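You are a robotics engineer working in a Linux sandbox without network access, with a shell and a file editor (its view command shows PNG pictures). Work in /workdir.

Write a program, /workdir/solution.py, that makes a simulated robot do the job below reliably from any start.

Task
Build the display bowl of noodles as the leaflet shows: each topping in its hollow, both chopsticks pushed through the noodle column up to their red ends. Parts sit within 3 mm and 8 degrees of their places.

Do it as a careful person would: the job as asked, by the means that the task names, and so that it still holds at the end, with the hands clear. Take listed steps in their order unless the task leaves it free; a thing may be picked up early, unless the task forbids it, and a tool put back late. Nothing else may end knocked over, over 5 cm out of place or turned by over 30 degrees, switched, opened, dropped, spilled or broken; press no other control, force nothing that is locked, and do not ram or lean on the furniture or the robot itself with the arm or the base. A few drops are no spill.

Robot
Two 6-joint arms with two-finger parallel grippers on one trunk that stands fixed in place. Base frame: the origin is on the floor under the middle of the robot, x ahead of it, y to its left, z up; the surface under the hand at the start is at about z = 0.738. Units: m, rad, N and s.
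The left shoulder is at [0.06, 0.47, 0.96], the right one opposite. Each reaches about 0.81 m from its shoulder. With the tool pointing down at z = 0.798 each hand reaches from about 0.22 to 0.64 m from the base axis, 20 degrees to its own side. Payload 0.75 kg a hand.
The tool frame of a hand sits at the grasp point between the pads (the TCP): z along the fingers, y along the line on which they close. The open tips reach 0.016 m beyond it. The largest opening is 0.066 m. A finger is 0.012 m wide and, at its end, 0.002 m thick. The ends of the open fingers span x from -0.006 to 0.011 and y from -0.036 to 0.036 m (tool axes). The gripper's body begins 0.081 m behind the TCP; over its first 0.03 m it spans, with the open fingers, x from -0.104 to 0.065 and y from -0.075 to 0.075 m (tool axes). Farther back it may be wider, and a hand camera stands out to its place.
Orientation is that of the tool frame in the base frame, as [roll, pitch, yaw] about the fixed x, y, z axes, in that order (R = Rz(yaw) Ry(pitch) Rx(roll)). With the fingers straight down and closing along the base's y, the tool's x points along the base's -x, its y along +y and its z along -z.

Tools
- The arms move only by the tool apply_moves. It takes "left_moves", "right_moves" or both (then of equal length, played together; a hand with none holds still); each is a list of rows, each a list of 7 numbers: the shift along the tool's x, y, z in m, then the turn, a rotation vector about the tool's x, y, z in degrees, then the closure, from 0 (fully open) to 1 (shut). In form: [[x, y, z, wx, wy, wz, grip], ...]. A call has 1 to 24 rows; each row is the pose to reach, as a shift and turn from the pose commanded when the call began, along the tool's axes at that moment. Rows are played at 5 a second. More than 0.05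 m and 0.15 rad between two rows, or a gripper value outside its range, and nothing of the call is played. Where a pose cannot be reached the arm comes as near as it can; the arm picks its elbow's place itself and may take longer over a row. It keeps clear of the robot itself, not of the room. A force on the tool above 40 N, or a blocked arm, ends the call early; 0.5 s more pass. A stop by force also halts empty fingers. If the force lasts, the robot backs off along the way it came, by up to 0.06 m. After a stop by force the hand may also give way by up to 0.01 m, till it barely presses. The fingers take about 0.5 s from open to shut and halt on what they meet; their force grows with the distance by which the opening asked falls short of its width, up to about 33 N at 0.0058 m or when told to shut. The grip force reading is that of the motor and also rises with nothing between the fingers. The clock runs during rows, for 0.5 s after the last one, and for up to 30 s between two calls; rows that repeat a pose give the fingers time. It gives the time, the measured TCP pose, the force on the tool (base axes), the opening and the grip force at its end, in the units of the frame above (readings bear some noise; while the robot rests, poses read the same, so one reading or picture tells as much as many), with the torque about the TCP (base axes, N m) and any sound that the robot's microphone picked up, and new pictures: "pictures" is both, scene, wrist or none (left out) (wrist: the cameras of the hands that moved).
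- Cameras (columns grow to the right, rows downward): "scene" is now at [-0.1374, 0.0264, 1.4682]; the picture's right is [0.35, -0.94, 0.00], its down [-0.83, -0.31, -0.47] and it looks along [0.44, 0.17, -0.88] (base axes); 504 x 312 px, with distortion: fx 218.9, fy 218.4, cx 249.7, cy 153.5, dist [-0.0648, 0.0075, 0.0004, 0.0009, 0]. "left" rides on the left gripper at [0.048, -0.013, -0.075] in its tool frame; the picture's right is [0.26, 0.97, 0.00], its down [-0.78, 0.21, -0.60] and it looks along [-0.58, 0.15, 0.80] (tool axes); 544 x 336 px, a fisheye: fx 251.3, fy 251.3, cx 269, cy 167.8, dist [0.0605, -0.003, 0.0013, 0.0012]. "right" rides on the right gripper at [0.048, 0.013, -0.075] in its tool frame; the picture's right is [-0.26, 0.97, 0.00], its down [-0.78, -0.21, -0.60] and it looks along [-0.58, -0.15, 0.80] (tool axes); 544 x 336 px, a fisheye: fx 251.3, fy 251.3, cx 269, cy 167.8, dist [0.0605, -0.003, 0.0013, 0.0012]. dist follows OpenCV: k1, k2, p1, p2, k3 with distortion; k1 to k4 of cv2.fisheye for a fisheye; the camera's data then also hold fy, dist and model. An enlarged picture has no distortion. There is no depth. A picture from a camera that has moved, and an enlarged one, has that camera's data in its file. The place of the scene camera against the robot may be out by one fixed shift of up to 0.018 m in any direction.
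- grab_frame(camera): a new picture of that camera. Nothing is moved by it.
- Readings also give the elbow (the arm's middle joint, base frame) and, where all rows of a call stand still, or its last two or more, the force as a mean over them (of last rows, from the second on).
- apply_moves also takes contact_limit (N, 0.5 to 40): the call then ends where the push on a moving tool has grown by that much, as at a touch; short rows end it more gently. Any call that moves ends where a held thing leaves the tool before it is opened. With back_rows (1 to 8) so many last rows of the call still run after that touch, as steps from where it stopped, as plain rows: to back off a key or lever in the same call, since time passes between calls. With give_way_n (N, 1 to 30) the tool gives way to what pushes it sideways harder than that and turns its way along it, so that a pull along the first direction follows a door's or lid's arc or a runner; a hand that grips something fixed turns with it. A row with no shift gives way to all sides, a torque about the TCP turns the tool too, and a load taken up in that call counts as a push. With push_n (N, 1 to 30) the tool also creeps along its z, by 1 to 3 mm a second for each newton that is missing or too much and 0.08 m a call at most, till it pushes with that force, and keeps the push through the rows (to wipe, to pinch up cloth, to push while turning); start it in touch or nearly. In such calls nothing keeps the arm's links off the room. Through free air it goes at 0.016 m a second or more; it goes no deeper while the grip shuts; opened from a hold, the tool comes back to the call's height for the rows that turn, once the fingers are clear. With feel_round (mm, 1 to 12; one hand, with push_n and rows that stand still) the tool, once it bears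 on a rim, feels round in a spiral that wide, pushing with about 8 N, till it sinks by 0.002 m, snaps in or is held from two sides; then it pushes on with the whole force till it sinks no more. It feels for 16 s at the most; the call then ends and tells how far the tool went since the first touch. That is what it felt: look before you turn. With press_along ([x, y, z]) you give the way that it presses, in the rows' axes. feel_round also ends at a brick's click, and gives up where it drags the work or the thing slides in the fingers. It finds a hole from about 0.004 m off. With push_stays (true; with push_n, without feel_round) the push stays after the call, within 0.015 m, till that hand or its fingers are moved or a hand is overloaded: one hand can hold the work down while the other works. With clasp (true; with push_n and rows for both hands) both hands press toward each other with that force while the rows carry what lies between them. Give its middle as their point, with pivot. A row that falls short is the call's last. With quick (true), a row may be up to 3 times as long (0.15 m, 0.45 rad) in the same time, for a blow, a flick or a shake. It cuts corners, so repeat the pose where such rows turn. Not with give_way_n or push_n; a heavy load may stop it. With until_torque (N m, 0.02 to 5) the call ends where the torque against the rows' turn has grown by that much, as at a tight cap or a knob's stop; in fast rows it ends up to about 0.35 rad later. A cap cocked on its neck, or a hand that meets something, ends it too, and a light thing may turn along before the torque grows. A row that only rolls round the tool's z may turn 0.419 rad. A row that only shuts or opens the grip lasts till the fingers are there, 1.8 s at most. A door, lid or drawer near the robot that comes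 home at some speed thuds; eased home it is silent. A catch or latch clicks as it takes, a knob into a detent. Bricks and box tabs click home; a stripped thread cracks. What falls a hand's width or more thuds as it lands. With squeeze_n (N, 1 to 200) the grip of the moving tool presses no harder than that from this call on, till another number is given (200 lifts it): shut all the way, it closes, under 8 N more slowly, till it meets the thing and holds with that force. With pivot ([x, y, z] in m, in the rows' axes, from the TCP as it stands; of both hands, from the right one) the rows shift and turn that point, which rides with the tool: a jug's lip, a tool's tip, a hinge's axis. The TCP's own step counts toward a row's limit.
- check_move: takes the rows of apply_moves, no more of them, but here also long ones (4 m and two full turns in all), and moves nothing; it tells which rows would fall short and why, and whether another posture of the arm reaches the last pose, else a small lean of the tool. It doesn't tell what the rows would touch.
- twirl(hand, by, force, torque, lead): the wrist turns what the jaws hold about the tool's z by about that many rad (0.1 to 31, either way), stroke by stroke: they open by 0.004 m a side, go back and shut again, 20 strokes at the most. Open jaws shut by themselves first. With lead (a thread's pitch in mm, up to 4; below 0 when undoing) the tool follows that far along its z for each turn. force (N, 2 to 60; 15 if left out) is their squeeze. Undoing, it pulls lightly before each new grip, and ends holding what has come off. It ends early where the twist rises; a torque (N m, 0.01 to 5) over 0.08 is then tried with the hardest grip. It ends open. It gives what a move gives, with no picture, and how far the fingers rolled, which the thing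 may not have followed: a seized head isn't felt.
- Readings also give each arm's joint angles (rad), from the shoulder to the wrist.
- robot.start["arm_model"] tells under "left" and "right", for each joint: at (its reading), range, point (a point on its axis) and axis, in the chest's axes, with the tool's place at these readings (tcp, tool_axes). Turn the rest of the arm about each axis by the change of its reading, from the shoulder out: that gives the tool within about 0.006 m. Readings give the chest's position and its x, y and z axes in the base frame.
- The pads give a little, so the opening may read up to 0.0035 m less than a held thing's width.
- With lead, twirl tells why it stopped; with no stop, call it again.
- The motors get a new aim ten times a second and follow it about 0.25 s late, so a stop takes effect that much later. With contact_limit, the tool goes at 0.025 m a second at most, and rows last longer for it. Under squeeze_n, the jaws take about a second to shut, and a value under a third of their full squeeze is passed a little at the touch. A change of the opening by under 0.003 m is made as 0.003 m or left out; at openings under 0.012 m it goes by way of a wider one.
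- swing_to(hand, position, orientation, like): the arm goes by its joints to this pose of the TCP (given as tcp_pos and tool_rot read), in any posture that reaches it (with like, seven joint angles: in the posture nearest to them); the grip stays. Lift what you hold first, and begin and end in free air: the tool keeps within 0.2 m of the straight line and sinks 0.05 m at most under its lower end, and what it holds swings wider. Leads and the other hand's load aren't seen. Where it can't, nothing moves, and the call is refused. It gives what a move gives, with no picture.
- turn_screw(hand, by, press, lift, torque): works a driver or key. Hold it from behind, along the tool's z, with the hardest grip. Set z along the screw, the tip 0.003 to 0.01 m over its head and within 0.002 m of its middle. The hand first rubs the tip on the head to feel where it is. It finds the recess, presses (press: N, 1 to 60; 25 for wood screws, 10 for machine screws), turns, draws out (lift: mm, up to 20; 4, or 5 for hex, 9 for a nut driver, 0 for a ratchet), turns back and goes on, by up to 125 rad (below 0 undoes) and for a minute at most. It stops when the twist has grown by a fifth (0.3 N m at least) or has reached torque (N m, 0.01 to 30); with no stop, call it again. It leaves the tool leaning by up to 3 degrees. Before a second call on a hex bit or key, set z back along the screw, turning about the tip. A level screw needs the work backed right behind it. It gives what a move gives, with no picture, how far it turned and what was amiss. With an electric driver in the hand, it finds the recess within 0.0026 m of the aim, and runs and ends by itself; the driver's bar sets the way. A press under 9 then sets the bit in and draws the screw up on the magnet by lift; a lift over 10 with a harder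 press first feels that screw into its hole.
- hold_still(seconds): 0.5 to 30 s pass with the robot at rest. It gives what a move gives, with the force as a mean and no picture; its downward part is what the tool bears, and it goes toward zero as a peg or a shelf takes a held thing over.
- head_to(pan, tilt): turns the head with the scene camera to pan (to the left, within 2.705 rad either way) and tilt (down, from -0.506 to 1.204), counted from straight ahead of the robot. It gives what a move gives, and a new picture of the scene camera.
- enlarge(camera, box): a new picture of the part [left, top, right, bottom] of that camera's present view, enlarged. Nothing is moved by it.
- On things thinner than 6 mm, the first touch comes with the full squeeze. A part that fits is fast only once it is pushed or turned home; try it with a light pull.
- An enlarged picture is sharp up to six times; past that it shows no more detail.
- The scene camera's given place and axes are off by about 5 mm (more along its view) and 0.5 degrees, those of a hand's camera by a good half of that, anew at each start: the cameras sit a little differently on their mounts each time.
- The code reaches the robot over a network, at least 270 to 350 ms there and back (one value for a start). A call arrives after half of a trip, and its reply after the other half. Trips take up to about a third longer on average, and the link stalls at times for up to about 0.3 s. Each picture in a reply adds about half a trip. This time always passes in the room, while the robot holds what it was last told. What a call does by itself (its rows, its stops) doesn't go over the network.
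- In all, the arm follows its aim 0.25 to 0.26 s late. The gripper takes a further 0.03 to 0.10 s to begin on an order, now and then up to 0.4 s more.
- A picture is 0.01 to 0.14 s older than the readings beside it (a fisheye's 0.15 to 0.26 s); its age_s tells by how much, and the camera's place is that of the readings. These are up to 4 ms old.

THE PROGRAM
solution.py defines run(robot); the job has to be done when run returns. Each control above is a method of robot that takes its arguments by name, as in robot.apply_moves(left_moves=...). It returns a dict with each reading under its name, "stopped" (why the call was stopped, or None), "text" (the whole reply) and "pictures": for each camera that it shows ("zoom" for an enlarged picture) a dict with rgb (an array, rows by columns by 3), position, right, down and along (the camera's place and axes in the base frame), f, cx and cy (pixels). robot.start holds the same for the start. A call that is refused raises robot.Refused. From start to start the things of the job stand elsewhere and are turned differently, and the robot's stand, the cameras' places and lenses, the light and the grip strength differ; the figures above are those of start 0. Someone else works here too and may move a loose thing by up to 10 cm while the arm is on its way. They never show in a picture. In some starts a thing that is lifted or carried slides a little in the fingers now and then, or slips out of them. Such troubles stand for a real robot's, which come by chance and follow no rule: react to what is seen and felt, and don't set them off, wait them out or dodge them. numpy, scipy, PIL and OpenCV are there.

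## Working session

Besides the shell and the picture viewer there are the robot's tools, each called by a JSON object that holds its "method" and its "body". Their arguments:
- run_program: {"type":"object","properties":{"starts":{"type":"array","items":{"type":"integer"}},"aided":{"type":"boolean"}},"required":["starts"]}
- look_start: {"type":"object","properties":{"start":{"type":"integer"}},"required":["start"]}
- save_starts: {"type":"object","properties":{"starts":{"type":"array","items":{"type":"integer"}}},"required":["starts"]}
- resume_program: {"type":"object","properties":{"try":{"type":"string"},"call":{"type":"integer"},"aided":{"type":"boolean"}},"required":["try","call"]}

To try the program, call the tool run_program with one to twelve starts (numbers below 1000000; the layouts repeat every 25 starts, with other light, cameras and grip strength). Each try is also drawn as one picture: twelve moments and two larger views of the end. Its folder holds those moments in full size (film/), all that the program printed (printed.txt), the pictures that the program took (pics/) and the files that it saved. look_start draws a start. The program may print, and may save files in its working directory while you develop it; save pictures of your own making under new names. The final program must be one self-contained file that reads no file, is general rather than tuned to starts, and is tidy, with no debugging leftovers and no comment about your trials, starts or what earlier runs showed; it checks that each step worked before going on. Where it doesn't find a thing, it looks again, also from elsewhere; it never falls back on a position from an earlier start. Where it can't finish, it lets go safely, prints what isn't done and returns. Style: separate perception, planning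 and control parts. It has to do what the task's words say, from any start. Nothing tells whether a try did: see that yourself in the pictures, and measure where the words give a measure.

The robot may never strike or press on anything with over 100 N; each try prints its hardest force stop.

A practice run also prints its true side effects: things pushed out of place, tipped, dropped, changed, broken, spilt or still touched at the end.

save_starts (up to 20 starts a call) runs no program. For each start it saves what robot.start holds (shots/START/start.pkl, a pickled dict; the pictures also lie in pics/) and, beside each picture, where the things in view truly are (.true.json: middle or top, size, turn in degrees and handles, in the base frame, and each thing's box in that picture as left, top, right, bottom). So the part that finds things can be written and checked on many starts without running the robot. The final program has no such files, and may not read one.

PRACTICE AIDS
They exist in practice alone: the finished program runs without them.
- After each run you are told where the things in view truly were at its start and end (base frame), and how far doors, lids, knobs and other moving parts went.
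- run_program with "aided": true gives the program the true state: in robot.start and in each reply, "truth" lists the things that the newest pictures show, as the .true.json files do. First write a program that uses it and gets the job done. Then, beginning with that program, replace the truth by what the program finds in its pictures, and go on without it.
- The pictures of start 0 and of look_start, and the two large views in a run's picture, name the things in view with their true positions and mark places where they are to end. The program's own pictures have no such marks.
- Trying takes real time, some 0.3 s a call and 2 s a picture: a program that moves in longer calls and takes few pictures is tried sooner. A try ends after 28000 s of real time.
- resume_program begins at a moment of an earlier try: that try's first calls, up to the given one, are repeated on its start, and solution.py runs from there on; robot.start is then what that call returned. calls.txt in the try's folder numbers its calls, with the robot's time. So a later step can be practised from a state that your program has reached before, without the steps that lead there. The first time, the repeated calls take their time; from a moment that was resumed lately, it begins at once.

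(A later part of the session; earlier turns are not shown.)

View /workdir/runs/036_start20/film.png

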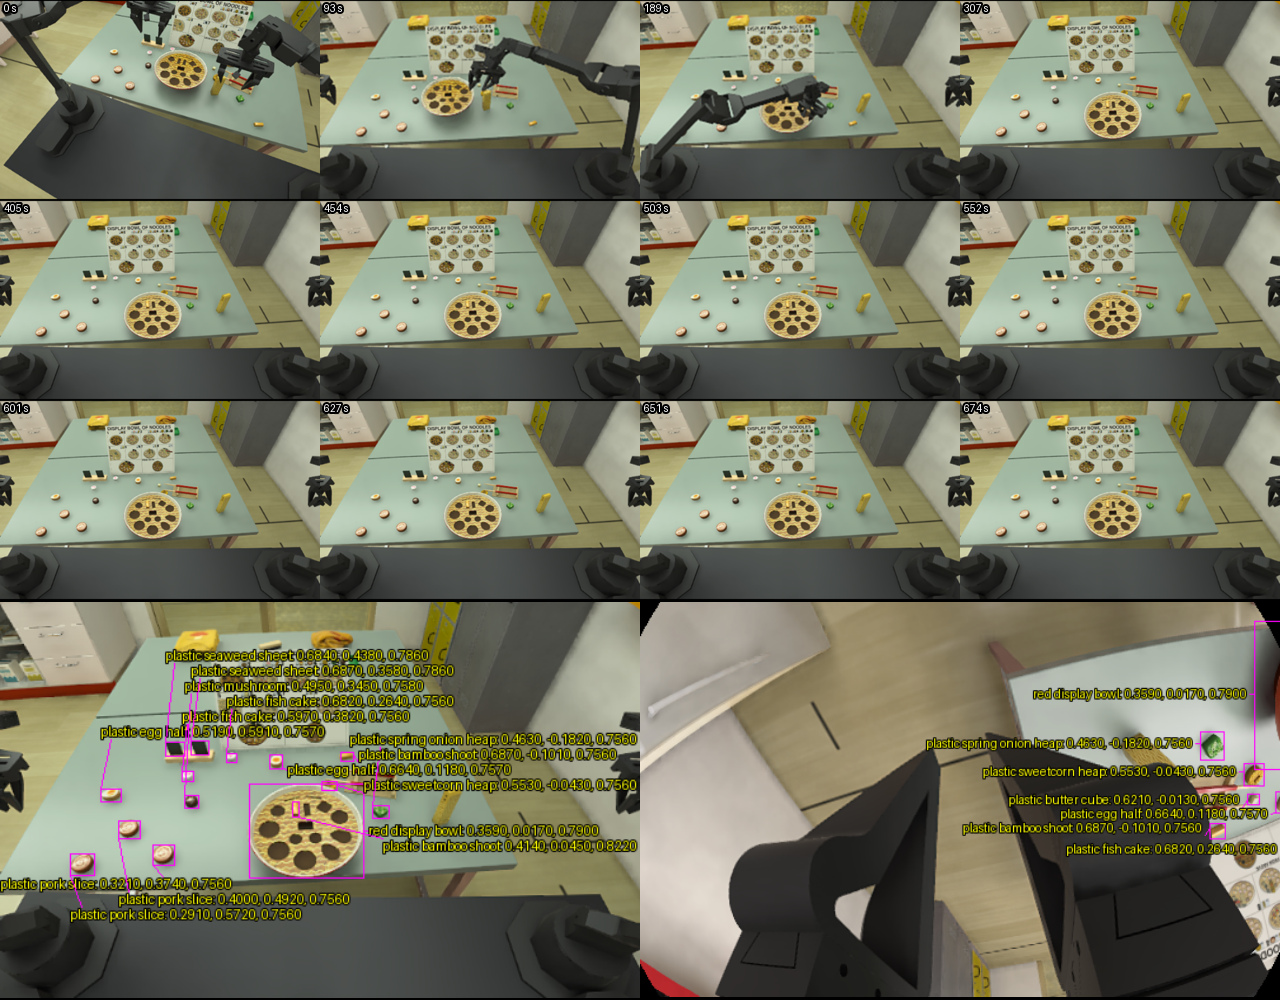

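View /workdir/runs/036_start69/film.png

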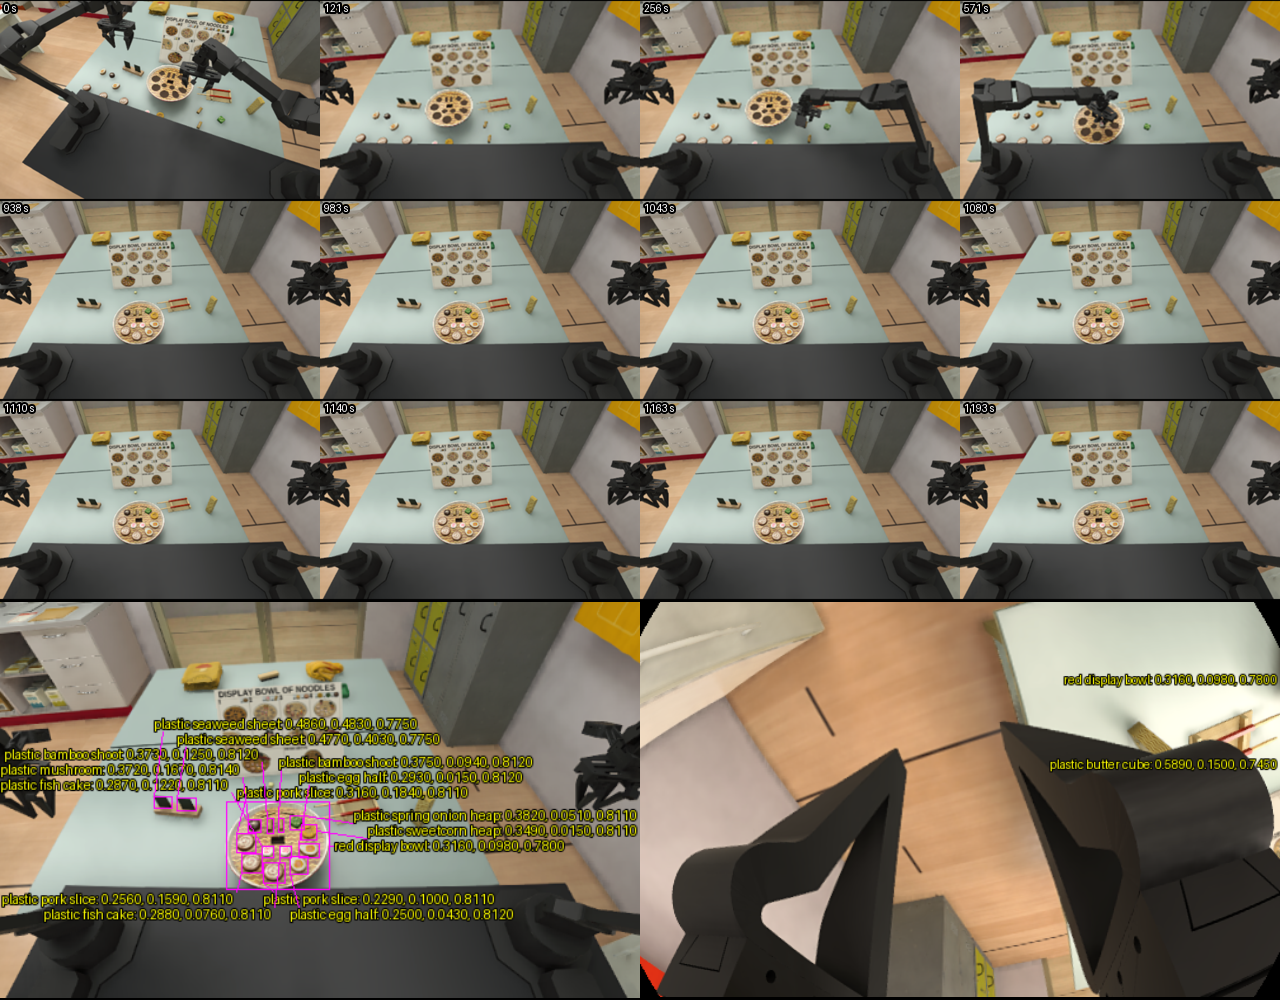

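```bash
cd /workdir && cat src/60_job.py src/90_run.py src/42_transfers.py
```

```text
# ======================================================================================
# The job
# ======================================================================================

class Job:
    """Goes through the leaflet's steps, and sorts out what goes wrong on the way."""
    PATIENCE = 6

    def __init__(self, robot):
        self.hands = Hands(robot)
        self.scene = self.hands.scene
        self.in_doubt = True
        self.charts = []
        self.bowl_brought_to = None

    def planner(self):
        return Planner(self.scene, self.hands.models)

    def build(self):
        for side in SIDES:
            self.persist(self.hands.calibrate, side)
        for _ in range(3 * len(SEATS)):
            if self.persist(self.advance):
                return
        raise Trouble('the parts do not stay in their places')

    def persist(self, action, *arguments):
        """Tries an action until it works, and takes stock after each trouble."""
        for left in reversed(range(self.PATIENCE)):
            try:
                if self.in_doubt:
                    self.take_stock()
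                return action(*arguments)
            except Trouble as trouble:
                if not left:
                    raise
                print(f'Looking again: {trouble}.')
                self.scene.mishaps.append(self.hands.arm.tool)
                self.in_doubt = True

    def take_stock(self):
        self.hands.free()
        self.charts = [self.hands.head.survey(self.scene)]
        self.in_doubt = False

    def advance(self):
        """Takes the next step or, with none left, checks all parts; tells whether the job is done."""
        scene = self.scene
        if self.charts and SOCKET in scene.seated:
            self.hands.check_seats()
        self.search()
        if not scene.open_seats():
            self.hands.check_seats()
            return True
        if self.bowl_brought_to is None or apart(scene.bowl, self.bowl_brought_to, NOODLE_RADIUS) > 25 * MM:
            self.bowl_brought_to = None if self.bring_bowl() else scene.bowl
        elif not self.take_stray():
            seat = next_seat(scene, self.hands.models)
            if seat is SOCKET:
                self.hands.check_seats()
            self.fill(seat)
        return False

    def search(self):
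        """Once stock is taken, looks from near at what may be a missing part, and where the head could not see."""
        scene, hands = self.scene, self.hands
        for _ in range(40 if self.charts else 0):
            self.settle_doubts()
            kinds = [kind for kind in KINDS if scene.missing(kind) > 0]
            if not kinds:
                break
            score, suspect = likeliest_suspect(self.charts, scene, hands.head.noodles, kinds)
            chance, patch = likeliest_unseen(scene, kinds)
            if max(score, chance) < 0.1:
                break
            if score > chance:
                hands.examine(suspect)
            else:
                target, scene.unseen = scene.unseen[patch].mean(0), scene.unseen[~patch]
                self.charts[1:] = hands.inspect(target)
        self.charts = []

    def settle_doubts(self):
        scene = self.scene
        while scene.doubtful:
            thing = scene.doubtful[0]
            if thing in scene.loose:
                scene.lost.setdefault(thing.kind, thing.middle)
                self.hands.examine(thing)
            del scene.doubtful[0]

    def take_stray(self):
        """Takes a part to its place, or else aside, that lies astray in the bowl, is cramped or cramps one.

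        Tells whether it did.
        """
        scene, planner = self.scene, self.planner()
        cramped = [thing for thing in scene.loose if thing in scene.cramped]
        cramping = [each for part in cramped for each in blockers(scene, planner.models, part)]
        for thing in scene.strays() + cramped + cramping:
            for seats in ([seat for seat in scene.due_seats() if seat.kind is thing.kind], []):
                for way in planner.transfers(thing, seats)[:1]:
                    self.bowl_brought_to = None
                    self.move(way, seats)
                    return True
        return False

    def bring_bowl(self):
        """Clears a part from the bowl's way, or else draws the bowl a stroke nearer; tells whether it did either."""
        scene, hands = self.scene, self.hands
        goal = bowl_goal(scene)
        if bowl_misses(scene.bowl, goal) < 1:
            return False
        for thing in in_bowls_way(scene, goal):
            for way in self.planner().transfers(thing, [])[:1]:
                self.move(way, [])
                return True
        stroke = next_stroke(scene, hands.models, goal)
        if stroke:
            hands.drag(stroke)
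            hands.park()
            hands.head.find_bowl(scene)
        return stroke is not None

    def fill(self, seat):
        scene = self.scene
        for _ in range(6):
            ways = self.planner().ways_to(seat)
            if not ways:
                parts = [thing for thing in scene.loose if thing.kind is seat.kind]
                scene.cramped, scene.cleared, self.bowl_brought_to = scene.cramped + parts, [], None
                why = 'cannot be taken as it lies' if parts else 'is not to be found'
                raise Trouble(f'the {seat.kind.name} {why}')
            self.move(min(ways, key=lambda way: way.cost), [seat])
            if seat in scene.seated:
                return
        raise Trouble(f'no hold of the {seat.kind.name} suits its place')

    def move(self, transfer, seats):
        """Carries out a transfer, which is planned anew once the hand has seen the part from near."""
        hands = self.hands
        hands.approach(transfer)
        ways = self.planner().transfers(transfer.thing, seats, [transfer.side])
        if not ways:
            raise Trouble(f'the {transfer.thing.kind.name} cannot be taken as it lies')
        back = inverse(hands.arm.tool)
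        transfer = min(ways, key=lambda way: way.cost + length(turn_vector(back @ way.grasp)))
        hands.pick(transfer)
        if transfer.seat is None:
            hands.put_down(transfer.goal)
        elif transfer.seat.kind is CHOPSTICK:
            hands.thread(transfer.seat)
        else:
            hands.insert(transfer.seat, transfer.goal)
def run(robot):
    job = None
    try:
        job = Job(robot)
        job.build()
        print('Done: all parts sit in their places.')
    except (Trouble, robot.Refused) as trouble:
        left = ', '.join(seat.kind.name for seat in (job.scene.open_seats() if job else SEATS))
        print(f'Stopped: {trouble}.')
        print(f'Not done: {left or "the last check"}.')
    finally:
        if job:
            with suppress(Trouble):
                job.hands.free()
# ======================================================================================
# Planning: which hand takes a part, and how
# ======================================================================================

STEEPEST = np.cos(56 * DEG)


@dataclass
class Hold:
    """The tool's pose in a part's frame, the part's width between the fingers, and a cost."""
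    tool: np.ndarray
    width: float
    cost: float = 0.0


@dataclass
class Transfer:
    """A part's way to a goal, which is in a seat or else on the table.

    The bank is how the part is rolled over by the time that the fingers have shut on it.
    """
    side: str
    thing: Thing
    hold: Hold
    bank: np.ndarray
    opening: float
    goal: np.ndarray
    seat: Seat
    cost: float

    @property
    def grasp(self):
        return self.thing.pose @ self.bank @ self.hold.tool

    @property
    def way(self):
        """The way along which the fingers come down on the part."""
        return way_out(self.grasp) if self.thing.leans or self.hold.width > 10 * MM else UP


@lru_cache(maxsize=None)
def holds_of(kind):
    holds = []
    for direction, half_turn, pitch in itertools.product(kind.grips, (0, np.pi), np.arange(-180, 180, 10) * DEG):
        across, by_its_ends = heading(direction), kind in (EGG, BAMBOO, SEAWEED) and direction == 0
        point = np.array([kind.grip_at[0], 0, kind.grip_at[1]])
        if kind in TOPPINGS:
            point[2] = point[2] + 4 * MM * abs(np.sin(pitch)) if np.cos(pitch) > STEEPEST else kind.height / 2
        elif by_its_ends:
            point[2] += 23 * MM
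        spans = kind.outline @ across[:2] * MM
        point += across * ((spans.min() + spans.max()) / 2 - point @ across)
        rotation = about(2, direction + half_turn - np.pi / 2) @ about(1, np.pi + pitch)
        cost = by_its_ends * (8.0 if kind is SEAWEED else 1.5)
        holds.append(Hold(pose_of(point, rotation) @ pose_of(-PAD), np.ptp(spans), cost))
    return holds


def banks_of(kind):
    """The rolls that leave a part the same or in which a thin one yields to the fingers, with each hold's cost."""
    grip, thin = pose_of(UP * kind.grip_at[1]), np.array([hold.width < 10 * MM for hold in holds_of(kind)])
    angles = (0,) + (6, -6, 12, -12) * int(thin.any()) + (24, -24) * (kind is CHOPSTICK)
    banks = [turned_in_place(kind, np.eye(4), heading(0) * 2 * np.pi * k / kind.rolls)
             @ grip @ pose_of(rotation=about(0, angle * DEG)) @ inverse(grip)
             for k in range(kind.rolls) for angle in angles]
    costs = [np.where(thin | (angle == 0), abs(angle) / 2, np.inf) for angle in angles * kind.rolls]
    return np.array(banks), np.array(costs)


def faces_of(thing):
    """The poses in which a part can be put down: upright, and lying if it cannot stand or has fallen."""
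    kind, up = thing.kind, thing.uprightness
    axes = kind.grips[:1] if kind in (EGG, BAMBOO, SEAWEED) else kind.grips
    on_its_side = kind is SEAWEED or kind is not CHOPSTICK and up < 0.9
    tilts = [heading(axis) * way * np.pi / 2 for axis in axes for way in (1, -1) if on_its_side]
    upright, upside_down = [np.zeros(3)] * (kind is not SEAWEED), [heading(0) * np.pi] * int(up < -0.5)
    return [lying(kind, tilt) for tilt in upright + tilts + upside_down]


def way_out(tool):
    """The steepest way in which open fingers slide off a part without brushing it."""
    return unit(UP - tool[:3, 1] * tool[2, 1])


def release_opening(width):
    return max(width + 4 * MM, 13 * MM)


def posture_costs(model, tools):
    """How awkward tool poses are for an arm; infinite where it cannot take them."""
    joints = model.joints(tools)
    slack = np.minimum(joints - JOINT_LOW, JOINT_HIGH - joints)
    room = body_room(model.side, forward(model.side, joints))
    camera_down = -(tools[..., :3, :3] @ unit(PAD - model.mount[:3, 3]))[..., 2]
    costs = (np.clip(1 - slack / [0.3, 0.15, 0.5, 0.3, 0.25, 0.2], 0, 1) ** 2).sum(-1) * 3
    costs += 4 * (1 + tools[..., 2, 2]) + 3 * np.clip(0.85 - camera_down, 0, 1) + 0.3 * joints[..., 3] ** 2
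    costs += np.maximum(2 - room / (10 * MM), 0) ** 2
    return np.where((slack.min(-1) > 0.02) & (room > -8 * MM), costs, np.inf)


def free_spots(scene, side, thing, count):
    """Spots with room for a part: handy for an arm, out of the bowl's way and apart from each other."""
    spots = np.array(list(itertools.product(np.arange(0.27, 0.62, 0.015), np.arange(-0.6, 0.61, 0.015))))
    scene = replace(scene, loose=[each for each in scene.loose if each is not thing])
    rooms = [inside_by(scene.top, spots)] + [each.distance(spots) for each in scene.loose]
    bowls_way = np.linspace(scene.bowl[:2, 3], bowl_goal(scene), 5)
    rooms += [length(spots - middle) - BOWL_RADIUS - 30 * MM for middle in bowls_way]
    room = np.min(rooms, 0) - min(thing.kind.radius, 25 * MM)
    costs = np.clip(max(60 * MM, thing.kind.radius) - room, 0, None) / (12 * MM)
    costs += length(spots - thing.middle[:2]) / 0.25
    costs += ((length(spots - SHOULDER[side][:2]) - 0.39) / 0.08) ** 2 + np.where(room < 22 * MM, np.inf, 0)
    chosen = []
    while len(chosen) < count and np.isfinite(costs).any():
        chosen.append(spots[costs.argmin()])
        costs[length(spots - chosen[-1]) < 0.1] = np.inf
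    return chosen


class Planner:
    """Weighs the ways of moving parts, in the scene as it is known when the planner is made."""
    FINGER_MARGINS = (6 * MM, 3.5 * MM, 1.5 * MM)
    TIGHTNESS = np.array([0.0, 0.7, 2.5, np.inf])
    SEAT_WEIGHT = 1.5
    DETOUR = 5.0
    SLANT = 12.0
    MISHAP = 3.0
    HIDDEN_FOOT = 2.0

    def __init__(self, scene, models):
        self.scene, self.models = scene, models
        self._reliefs = {}

    def reliefs(self, thing, middle):
        middle = np.round(middle[:2] / (20 * MM)) * 20 * MM
        key = (thing, *middle)
        if key not in self._reliefs:
            solids, floor = self.scene.solids([thing]), self.scene.table
            self._reliefs[key] = [Relief(solids, floor, middle, 0.28, 4 * MM, 9 * MM)] + [
                Relief(solids, floor, middle, 0.09, 1 * MM, margin) for margin in self.FINGER_MARGINS]
        return self._reliefs[key]

    def costs(self, side, thing, poses, openings, approach):
        """The cost of each hold of a part at each of some poses that lie at one spot."""
        tools = np.asarray(poses)[:, None] @ np.array([hold.tool for hold in holds_of(thing.kind)])
        costs = np.full(tools.shape[:2], np.inf)
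        sizes = np.round(np.asarray(openings) / MM).astype(int) * (tools[..., 2, 2] < -STEEPEST)
        for size in np.unique(sizes[sizes > 0]):
            chosen = tools[sizes == size]
            _, first, back = np.unique(np.round(chosen, 5) + 0.0, True, True, axis=0)
            costs[sizes == size] = self.tool_costs(side, thing, chosen[first], size, approach)[back.ravel()]
        return costs

    def tool_costs(self, side, thing, tools, opening_in_mm, approach):
        """How awkward and how tight tool poses at a part are."""
        model = self.models[side]
        costs = np.maximum(posture_costs(model, tools), 0.5 * posture_costs(model, shifted(tools, approach)))
        costs += self.SLANT * tools[:, 2, 1] ** 2
        for tool in self.scene.mishaps:
            alike = (tools[:, :3, :3] * tool[:3, :3]).sum((1, 2)) > 1 + 2 * np.cos(15 * DEG)
            costs += self.MISHAP * (alike & (length(tools[:, :2, 3] - tool[:2, 3]) < 25 * MM))
        tools = tools[np.isfinite(costs)]
        if len(tools):
            coarse, *fine = self.reliefs(thing, (tools[:, :3, :3] @ PAD + tools[:, :3, 3]).mean(0))
            touching = sum(relief.lift(tools, fingertip_points(opening_in_mm)) > -1.5 * MM for relief in fine)
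            low = np.clip(coarse.lift(tools, hand_points(side, opening_in_mm)) / (12 * MM) + 1.4, 0, None)
            costs[np.isfinite(costs)] += self.TIGHTNESS[touching] + np.where(low < 1, low, np.inf)
        return costs

    def pick_costs(self, side, thing, poses):
        """The cost of each hold of a part at each of some poses, and how far to open for it.

        A part that lies low is taken a little higher, with the fingertips on the floor.
        """
        holds, lies = holds_of(thing.kind), Thing(thing.kind, poses[0])
        floor = self.scene.bowl[2, 3] if self.scene.over_noodles(lies) else self.scene.table
        thickness = np.ptp(np.maximum(lies.corners[:, 2], floor))
        poses = shifted(np.asarray(poses), UP * np.clip(8 * MM - thickness / 2, 0, 4.5 * MM))
        wide, narrow = ([min(hold.width + more, FULL_OPENING) for hold in holds] for more in (16 * MM, 9 * MM))
        roomy, tight = (self.costs(side, thing, poses, each, UP * lies.hover) for each in (wide, narrow))
        return np.minimum(roomy, tight + 1) + [hold.cost for hold in holds], np.where(roomy < tight + 1, wide, narrow)

    def seat_costs(self, side, thing, seat):
        """The poses in which a part fills a seat, and the cost of each hold at each of them."""
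        home, holds = self.scene.host_of(seat) @ seat.home, holds_of(seat.kind)
        poses = [home @ flat_pose(0, 0, 0, k * 2 * np.pi / seat.kind.turns) for k in range(seat.kind.turns)]
        approach = home[:3, :3] @ seat.way * (seat.depth + 20 * MM)
        costs = self.costs(side, thing, poses, [release_opening(hold.width) for hold in holds], approach)
        cameras = np.array([hold.tool for hold in holds]) @ self.models[side].mount
        in_sight = (unit(seat.lead - cameras[:, :3, 3]) * cameras[:, :3, 2]).sum(1) > np.cos(31 * DEG)
        if seat.kind is CHOPSTICK:
            in_sight &= cameras[:, :3, 2] @ -seat.way > 0.85
        if seat.kind is COLUMN:
            costs += self.HIDDEN_FOOT * (inside_by(COLUMN.outline * MM, cameras[:, :3, 3]) > -15 * MM)
        return poses, self.SEAT_WEIGHT * np.where(in_sight, costs, np.inf)

    def transfers(self, thing, seats, sides=SIDES):
        """The ways of taking a part to one of some seats or, with none given, aside; the best first.

        Where no hold suits both ends, the part is put down on the way to be taken anew.
        """
        found, holds = [], holds_of(thing.kind)
        banks, bank_costs = banks_of(thing.kind)
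        for side in sides:
            picks, openings = self.pick_costs(side, thing, thing.pose @ banks)
            picks += bank_costs
            best, picks = picks.argmin(0), picks.min(0)
            if np.isinf(picks).all():
                continue
            ends = [(seat, *self.seat_costs(side, thing, seat)) for seat in seats]
            onward = np.min([costs.min(0) for _, _, costs in ends] or [np.zeros(len(holds))], 0)
            if not seats or (picks + onward).min() > picks.min() + onward.min() + self.DETOUR:
                ends += [(None, *end) for end in self.stops(side, thing, onward)]
            for seat, poses, costs in ends:
                totals = picks + costs.min(0)
                found += [Transfer(side, thing, holds[k], banks[best[k]], openings[best[k], k],
                                   poses[costs[:, k].argmin()], seat, totals[k])
                          for k in np.flatnonzero(np.isfinite(totals))]
        return sorted(found, key=lambda transfer: transfer.cost)

    def ways_to(self, seat):
        """For each part that can fill a seat, its best way there."""
        parts = [thing for thing in self.scene.loose if thing.kind is seat.kind]
        return [way for thing in parts for way in self.transfers(thing, [seat])[:1]]

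    def stops(self, side, thing, onward):
        """Poses on the table, and the cost of each hold there with that of the best way onward."""
        kind, scene, stops = thing.kind, self.scene, []
        spots = free_spots(scene, side, thing, 2 if thing.uprightness > 0.9 else 4)
        for spot, face in itertools.product(spots, faces_of(thing)):
            poses = np.array([flat_pose(*spot, scene.table, k * np.pi / 8) @ face for k in range(16)])
            poses = poses[self.reliefs(thing, spot)[0].lift(poses, kind.shape.skin) < 1 * MM]
            if len(poses):
                stops.append((poses, self.pick_costs(side, thing, poses)[0]))
        for _ in range(3):
            ends = [(poses, costs + (costs + onward).min(1, keepdims=True) + self.DETOUR) for poses, costs in stops]
            onward = np.min([onward] + [costs.min(0) for _, costs in ends], 0)
        return ends


def blockers(scene, models, thing):
    """The parts that have to go before a hand can take a part: as few as can be, and rather the handy ones."""
    def is_free(gone):
        planner = Planner(replace(scene, loose=[each for each in scene.loose if each not in gone]), models)
        costs = (planner.pick_costs(side, thing, thing.pose @ banks)[0] + bank_costs for side in SIDES)
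        return any(np.isfinite(each).any() for each in costs)

    banks, bank_costs = banks_of(thing.kind)
    parts = [each for each in scene.loose
             if each is not thing and each.kind in KINDS and each.distance(thing.middle) < 0.25]
    if not is_free(parts):
        return []
    for part in sorted(parts, key=lambda each: each.kind in TOPPINGS):
        if is_free([each for each in parts if each is not part]):
            parts.remove(part)
    return parts


def next_seat(scene, models):
    """Of the seats that are due, the one that would be hardest to fill last."""
    def hardship(seat):
        others = {each: each.home for each in seats if each is not seat}
        ways = Planner(replace(scene, seated={**scene.seated, **others}), models).ways_to(seat)
        lacking = len(scene.open_seats([seat.kind])) - len(ways)
        return scene.missing(seat.kind) <= 0, lacking, max([0] + [way.cost for way in ways])

    seats = scene.due_seats()
    return seats[0] if len(seats) == 1 else max(seats, key=hardship)
```

```bash
cd /workdir && cat src/40_room.py src/28_scene.py src/25_kinematics.py src/26_hand.py
```

```text
# ======================================================================================
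# Planning: room to move in
# ======================================================================================

class Relief:
    """The heights of solids on a square grid, with each solid widened by a margin."""

    def __init__(self, solids, floor, middle, half, step, margin):
        self.solids, self.corner, self.step = solids, np.asarray(middle)[:2] - half, step
        run = np.arange(int(2 * half / step) + 1) * step
        self.heights = np.full((len(run), len(run)), float(floor))
        for solid, pose in solids:
            corners = moved(pose, solid.corners)
            low = np.clip((corners.min(0)[:2] - margin - self.corner) / step, 0, len(run)).astype(int)
            high = np.clip((corners.max(0)[:2] + margin - self.corner) / step + 2, 0, len(run)).astype(int)
            if (high <= low).any():
                continue
            planes = solid.planes @ inverse(pose)
            x, y = self.corner[0] + run[low[0]:high[0], None, None], self.corner[1] + run[low[1]:high[1], None]
            room = margin * length(planes[:, :2]) - planes[:, 3] - x * planes[:, 0] - y * planes[:, 1]
            up = planes[:, 2] > -1e-6
            top = (room[..., up] / np.maximum(planes[up, 2], 1e-6)).min(-1)
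            bottom = (room[..., ~up] / planes[~up, 2]).max(-1)
            window = self.heights[low[0]:high[0], low[1]:high[1]]
            np.maximum(window, np.where(top > bottom, np.minimum(top, corners[:, 2].max()), floor), out=window)

    def over(self, points):
        """How high the solids stand over points."""
        cells = np.clip((points[..., :2] - self.corner) / self.step + 0.5, 0, len(self.heights) - 1).astype(int)
        return self.heights[cells[..., 0], cells[..., 1]] - points[..., 2]

    def lift(self, poses, points):
        """How far points that ride with each of many poses have to rise to clear the solids."""
        return self.over(points @ np.swapaxes(poses[..., :3, :3], -1, -2) + poses[..., None, :3, 3]).max(-1)


def table_relief(scene, margin, bowl=True):
    return Relief(scene.solids(bowl=bowl), scene.table, (0.4, 0.0), 0.9, 4 * MM, margin)


@lru_cache(maxsize=None)
def fingertip_points(opening_in_mm):
    return skin(fingers(opening_in_mm * MM)[::2], 3.5 * MM)


@lru_cache(maxsize=None)
def hand_points(side, opening_in_mm):
    return skin(fingers(opening_in_mm * MM)[1::2] + hand_body(side), 18 * MM)


def travel_path(model, start, goal, relief, points, gap):
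    """Joint angles that take the points up, over all that is in the way, and down to a goal."""
    end = model.joints(goal)
    share = np.linspace(0, 1, 60)
    path = start + (end - start) * share[:, None]
    tools = model.tool(path)
    direct = tools[0, 2, 3] + (tools[-1, 2, 3] - tools[0, 2, 3]) * share
    lifts = np.maximum(relief.lift(tools, points) + gap, body_lift(model.side, forward(model.side, path), 20 * MM))
    heights = np.maximum(tools[:, 2, 3] + lifts, direct)
    heights = np.minimum(np.maximum.accumulate(heights), np.maximum.accumulate(heights[::-1])[::-1])
    run = np.r_[0, np.cumsum(length(np.diff(tools[:, :2, 3], axis=0)))]
    heights = (heights - 0.8 * np.maximum(np.abs(run[:, None] - run) - 30 * MM, 0)).max(1)
    heights = np.r_[np.linspace(direct[0], heights[0], 10), heights, np.linspace(heights[-1], direct[-1], 10)]
    tools = np.concatenate([tools[[0] * 10], tools, tools[[-1] * 10]])
    tools[:, 2, 3] = heights
    return np.clip(np.unwrap(model.joints(tools), axis=0), np.minimum(JOINT_LOW, start), np.maximum(JOINT_HIGH, start))


def viewpoints(model, relief, target, gap):
    """Tool poses from which a hand's camera looks down at a target, the handiest first."""
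    toward = target - SHOULDER[model.side]
    azimuth = np.arctan2(toward[1], toward[0])
    tools = []
    leans, rolls, distances = (-0.45, -0.2, 0.05, 0.3, 0.55), np.arange(-2.7, 2.8, 0.45), (0.19, 0.24, 0.3, 0.37, 0.45)
    for aside, lean, roll, far in itertools.product((-0.9, 0, 0.9), leans, rolls, distances):
        tool = tool_pose((0, 0, 0), azimuth + aside, lean, roll)
        camera = tool @ model.mount
        if camera[2, 2] < -0.5:
            tools.append((shifted(tool, target - far * camera[:3, 2] - camera[:3, 3]), 14 * far + 4 * camera[2, 2]))
    tools, costs = map(np.array, zip(*tools))
    costs += posture_costs(model, tools)
    points = np.vstack([hand_points(model.side, 66), fingertip_points(66)[::9]])
    costs[relief.lift(tools, points) > -gap] = np.inf
    eyes = (tools @ model.mount)[:, :3, 3]
    for point in target + at_height(ring(10 * MM, 4), 5 * MM):
        costs += 2 * np.any([solid.hides(moved(inverse(pose), point), moved(inverse(pose), eyes))
                             for solid, pose in relief.solids], 0)
    order = np.argsort(costs)[:np.isfinite(costs).sum()]
    return tools[order], costs[order]


def second_viewpoint(model, relief, tool, target):
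    """A tool pose near a given one from which the hand's camera sees a target from another side."""
    way = unit((tool @ model.mount)[:3, 3] - target)
    tools = np.array([pose_of(target, turn(22 * DEG * unit(np.cross(way, side)))) @ shifted(tool, way * back - target)
                      for side in at_height(ring(1, 12), 0) for back in (0, 20 * MM, 50 * MM)])
    eyes = (tools @ model.mount)[:, :3, 3] - target
    lifts = np.maximum(relief.lift(tools, np.vstack([hand_points(model.side, 50), fingertip_points(30)[::5]])), 0)
    costs = np.minimum(posture_costs(model, tools), 50) + 300 * lifts + 10 * length(eyes) - 3 * unit(eyes)[:, 2]
    return shifted(tools, UP * lifts[:, None])[costs.argmin()]


def varied_viewpoints(model, relief, target, count):
    """Viewpoints that differ as much as they can in each joint."""
    tools, costs = viewpoints(model, relief, target, 55 * MM)
    joints = model.joints(tools) * [2, 2, 2, 2, 2, 0.7]
    chosen = [0] if len(tools) else []
    while 0 < len(chosen) < min(count, len(tools)):
        chosen.append(np.argmax(length(joints[:, None] - joints[chosen]).min(1) - 0.4 * costs))
    return tools[chosen]


def viewpoints_around(models, relief, target, count):
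    """The hand that sees a target best, and its tool poses for views from different sides."""
    ranked = {side: viewpoints(model, relief, target, 60 * MM) for side, model in models.items()}
    side = min(ranked, key=lambda each: ranked[each][1].min(initial=np.inf))
    tools, costs = ranked[side]
    ways = unit((tools @ models[side].mount)[:, :3, 3] - target)
    chosen = [0] if len(tools) else []
    while 0 < len(chosen) < min(count, len(tools)):
        chosen.append(np.argmin(costs - 6 * np.minimum(length(ways[:, None] - ways[chosen]).min(1), 1)))
    return side, tools[chosen]


def likeliest_unseen(scene, kinds):
    """How likely a part of some kinds is to lie at the likeliest patch of unseen spots, and which spots these are."""
    if not len(scene.unseen):
        return 0.0, None
    nearness = 1 - 0.7 * np.min([scene.remoteness(kind, scene.unseen) * (kind in scene.lost) for kind in kinds], 0)
    weights = np.where(inside_by(scene.top, scene.unseen) > 0, 1, 0.3) * nearness ** 3
    patch = max((length(scene.unseen - spot) < 70 * MM for spot in scene.unseen), key=lambda near: weights[near].sum())
    return 0.55 * nearness[patch].max(), patch
# ======================================================================================
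# The scene as a model
# ======================================================================================

@dataclass(eq=False)
class Thing:
    kind: Kind
    pose: np.ndarray

    @property
    def solids(self):
        return [(solid, self.pose) for solid in self.kind.shape.solids]

    @property
    def middle(self):
        return moved(self.pose, self.kind.shape.middle)

    @property
    def corners(self):
        return moved(self.pose, self.kind.shape.corners)

    @property
    def hover(self):
        """How far above their hold the fingertips are clear of the thing."""
        return max(40 * MM, np.ptp(self.corners[:, 2]) / 2 + 20 * MM)

    @property
    def leans(self):
        return length(lean_of(self.pose)) > 4 * DEG

    @property
    def uprightness(self):
        """1 where the thing stands, 0 where it lies on its side and -1 where it is upside down."""
        return abs(self.pose[2, 2]) if self.kind.rolls > 1 else self.pose[2, 2]

    @property
    def level(self):
        """The table's axes at the thing's middle, in the thing's frame."""
        return inverse(self.pose) @ pose_of(self.middle)

    def turned(self, vector):
        """The thing's pose after a turn about its middle."""
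        return pose_of(self.middle, turn(vector)) @ inverse(self.level)

    def distance(self, spots):
        """How far spots lie from the thing, as seen from above."""
        outline, spots = outline_around(self.corners), np.asarray(spots)[..., :2]
        sides, offsets = np.roll(outline, -1, 0) - outline, spots[..., None, :] - outline
        shares = np.clip((offsets * sides).sum(-1) / ((sides ** 2).sum(-1) + 1e-12), 0, 1)
        return length(offsets - shares[..., None] * sides).min(-1) * (inside_by(outline, spots) < 0)


def solids_of(things):
    return [each for thing in things for each in thing.solids]


@dataclass
class Scene:
    """What is known of the table: its height, outline and colour, and what stands on it.

    unseen: spots that no picture has shown. doubtful: things that are still to be looked
    at from near. cleared: things that were suspected but not there. mishaps: the tool's
    poses at troubles. cramped: parts that no hand could take, once for each time.
    lost: for each kind, where a part of it last went missing.
    """
    table: float
    bowl: np.ndarray
    top: np.ndarray = None
    tone: np.ndarray = None
    unseen: np.ndarray = None
    loose: list = field(default_factory=list)
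    seated: dict = field(default_factory=dict)
    doubtful: list = field(default_factory=list)
    cleared: list = field(default_factory=list)
    mishaps: list = field(default_factory=list)
    cramped: list = field(default_factory=list)
    lost: dict = field(default_factory=dict)

    def in_bowl(self):
        return [Thing(seat.kind, self.bowl @ pose) for seat, pose in self.seated.items()]

    def open_seats(self, kinds=KINDS):
        return [seat for seat in SEATS if seat.kind in kinds and seat not in self.seated]

    def due_seats(self):
        """The open seats of the leaflet's first unfinished step; of the column's holes, only the lower one."""
        seats = next(filter(None, map(self.open_seats, STEPS)))
        return seats[:1] if seats[0].kind is CHOPSTICK else seats

    def over_noodles(self, thing):
        offset = thing.middle - self.bowl[:3, 3]
        return length(offset[:2]) < BOWL_RADIUS and offset[2] > -4 * MM

    def strays(self):
        """The parts that lie in the bowl but not in their places."""
        return [thing for thing in self.loose if self.over_noodles(thing)]

    def move_bowl(self, pose):
        pose = flat_pose(*pose[:2, 3], self.bowl[2, 3], yaw_of(pose))
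        for thing in self.strays():
            thing.pose = pose @ inverse(self.bowl) @ thing.pose
        self.bowl = pose

    def host_of(self, seat):
        """The pose of what holds a seat, turned as the leaflet has it."""
        if seat.host is None:
            return self.bowl
        pose = self.seated.get(seat.host, seat.host.home)
        return self.bowl @ pose @ inverse(seat.host.turn_of(inverse(seat.host.home) @ pose))

    def solids(self, without=(), bowl=True):
        things = [thing for thing in self.loose if thing not in without] + self.in_bowl() * bowl
        return [(solid, self.bowl) for solid in BOWL_SOLIDS * bowl] + solids_of(things)

    def cover(self, view, more=()):
        """A test of which points of the bowl's surface a view does not show."""
        solids = self.solids(bowl=False) + solids_of(self.in_bowl() + list(more))
        hidden = in_the_way(solids, self.bowl[:3, 3], BOWL_RADIUS)
        return lambda _, points: hidden(view, points) | view.blocked(points)

    def screen(self, thing, reach=10 * MM):
        """A test of which points of a thing the other things hide from a view."""
        return in_the_way(self.solids([thing]), thing.middle, thing.kind.shape.radius + reach)

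    def remoteness(self, kind, spots):
        """From 0 to 1, how far spots lie from where a part of a kind went missing."""
        return np.clip(length(spots[..., :2] - self.lost.get(kind, np.full(3, 9.0))[:2]) / 0.25 - 0.4, 0, 1)

    def missing(self, kind):
        """How many things of a kind are neither in the bowl nor known to be on the table."""
        return kind.count - sum(each.kind is kind for each in itertools.chain(self.loose, self.seated))


def in_the_way(solids, middle, radius):
    """A test of which points within a radius of a middle are hidden from a view by solids."""
    middles = np.reshape([moved(pose, solid.middle) for solid, pose in solids], (-1, 3))
    spans = radius + np.array([solid.radius for solid, _ in solids])

    def hidden(view, points):
        way, offsets = unit(middle - view.eye), middles - view.eye
        mask = np.zeros(points.shape[:-1], bool)
        for index in np.flatnonzero((length(np.cross(offsets, way)) < spans) & ((middles - middle) @ way < spans)):
            solid, back = solids[index][0], inverse(solids[index][1])
            mask |= solid.hides(moved(back, view.eye), moved(back, points), 0.5 * MM)
        return mask

    return hidden
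# ======================================================================================
# The arms as a model
# ======================================================================================

SIDES = ('left', 'right')
MIRROR = {'left': -1.0, 'right': 1.0}
SHOULDER = {'left': np.array([0.06, 0.47, 0.96]), 'right': np.array([0.06, -0.47, 0.96])}
UPPER_ARM = np.array([0.05955, 0.0, 0.3])
FOREARM = 0.3
HAND = 0.1997
JOINT_LOW = np.array([-2.9, -1.7, 0.4, -2.9, 0.15, -3.0])
JOINT_HIGH = np.array([2.9, 1.2, 2.85, 2.9, 2.1, 3.0])


def arm_frames(side, joints):
    """The elbow's place and the tool's pose for any array of six joint angles."""
    q = np.moveaxis(np.asarray(joints, float), -1, 0)
    sign = MIRROR[side]
    upper = about(2, sign * q[0]) @ about(1, q[1])
    lower = upper @ about(1, q[2])
    elbow = SHOULDER[side] + upper @ UPPER_ARM
    tool = np.zeros(q.shape[1:] + (4, 4))
    tool[..., :3, :3] = lower @ about(2, sign * q[3]) @ about(1, q[4]) @ about(2, sign * q[5])
    tool[..., :3, 3] = elbow + FOREARM * lower[..., 2] + HAND * tool[..., :3, 2]
    tool[..., 3, 3] = 1
    return elbow, tool


def forward(side, joints):
    return arm_frames(side, joints)[1]


def backward(side, tool):
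    """The joint angles, elbow up and wrist bent down, of tool poses; stretched out beyond reach."""
    sign = MIRROR[side]
    wrist = tool[..., :3, 3] - HAND * tool[..., :3, 2] - SHOULDER[side]
    span, upper, crook = length(wrist), length(UPPER_ARM), np.arctan2(UPPER_ARM[0], UPPER_ARM[2])
    span = np.clip(span, 0.05, upper + FOREARM - 1 * MM)
    at_shoulder = np.arccos((upper ** 2 + span ** 2 - FOREARM ** 2) / (2 * upper * span))
    at_wrist = np.arccos((FOREARM ** 2 + span ** 2 - upper ** 2) / (2 * FOREARM * span))
    waist = np.arctan2(wrist[..., 1], wrist[..., 0])
    shoulder = np.arctan2(length(wrist[..., :2]), wrist[..., 2]) - at_shoulder - crook
    elbow = at_shoulder + at_wrist + crook
    rest = np.swapaxes(about(2, waist) @ about(1, shoulder + elbow), -1, -2) @ tool[..., :3, :3]
    return np.stack([sign * waist, shoulder, elbow, sign * np.arctan2(rest[..., 1, 2], rest[..., 0, 2]),
                     np.arccos(np.clip(rest[..., 2, 2], -1, 1)),
                     sign * np.arctan2(rest[..., 2, 1], -rest[..., 2, 0])], -1)


def tool_pose(position, azimuth, lean=0.0, roll=0.0):
    """A tool that points down and leans toward the azimuth, rolled about its own axis."""
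    return pose_of(position, about(2, azimuth) @ about(1, np.pi - lean) @ about(2, roll))


def read_tool(reply, side):
    return pose_of(reply[side + '_tcp_pos'], Rotation.from_euler('xyz', reply[side + '_tool_rot']).as_matrix())


def weight_levers(side, joints):
    """How hard the arm's weight bears on each joint, as a lever in metres."""
    elbow, tool = arm_frames(side, joints)
    wrist = tool[..., :3, 3] - HAND * tool[..., :3, 2]
    hand = tool[..., :3, 3] - 0.6 * HAND * tool[..., :3, 2]
    out = heading(MIRROR[side] * np.asarray(joints)[..., 0])
    elbow, wrist, hand = (((p - SHOULDER[side]) * out).sum(-1) for p in (elbow, wrist, hand))
    levers = np.zeros(np.shape(joints))
    levers[..., 1] = 0.4 * elbow + 0.2 * wrist + 0.4 * hand
    levers[..., 2] = 0.33 * (wrist - elbow) + 0.67 * (hand - elbow)
    levers[..., 4] = hand - wrist
    return levers
# ======================================================================================
# The hands as a model
# ======================================================================================

FULL_OPENING = 66 * MM
PAD = np.array([0.0, 0.0, 14.5 * MM])
FINGER_SECTIONS = ((16, -5, 5, 0, 0.7), (-14, -16.3, 10.6, 3.3, 15.4), (-56, -29, 25, 8, 29), (-81, -29, 25, 8, 29))


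def finger(sign, opening, sections=FINGER_SECTIONS):
    """A finger in the tool frame, from its sections: z, the span of x, and the span of y."""
    return Hull(np.array([[x, sign * (y + opening / MM / 2), z] for z, *xs, inner, outer in sections
                          for x in xs for y in (inner, outer)]) * MM)


def fingers(opening):
    return [finger(sign, opening, FINGER_SECTIONS[k:k + n]) for sign in (1, -1) for k, n in ((0, 2), (1, 3))]


def hand_body(side):
    """The gripper's body, its camera, its bracket and the wrist, in the tool frame."""
    low, high = sorted((-2 * MIRROR[side], 28 * MIRROR[side]))
    return [box((-42, -77, -118), (34, 77, -79)), box((28, low, -104), (64, high, -74)),
            box((-120, -26, -148), (-30, 26, -100)), box((-34, -34, -240), (34, 34, -116))]


DECK_EDGE = np.array([0.17, 0.831])
SHOULDER_FOOT = np.array([0.101, 0.888])
GUARD_BALLS = np.array([[0, y * sign, z, radius] for sign in (1, -1) for y, z, radius in (
    (30, -5, 26.5), (30, -48, 43), (21, -90, 63), (0, -150, 50), (0, -200, 60))]) * MM


def body_gaps(side, tools):
    """How far the balls by which the robot guards a hand lie beyond and above its deck and its shoulder's foot."""
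    middles = GUARD_BALLS[:, :3] @ np.swapaxes(tools[..., :3, :3], -1, -2) + tools[..., None, :3, 3]
    around = np.stack([length(middles[..., :2] - SHOULDER[side][:2]), middles[..., 2]], -1)
    return np.stack([middles[..., ::2] - DECK_EDGE, around - SHOULDER_FOOT], -3)


def body_room(side, tools):
    """How far a hand is from the robot's body, at tool poses as the robot reads them."""
    return (length(np.maximum(body_gaps(side, tools), 0)) - GUARD_BALLS[:, 3]).min((-1, -2))


def body_lift(side, tools, room):
    """How far a hand has to rise to have some room from the robot's body."""
    beyond, above = np.moveaxis(body_gaps(side, tools), -1, 0)
    lacking = (GUARD_BALLS[:, 3] + room) ** 2 - np.maximum(beyond, 0) ** 2
    return np.where(lacking > 0, np.sqrt(np.abs(lacking)) - above, -np.inf).max((-1, -2))
```

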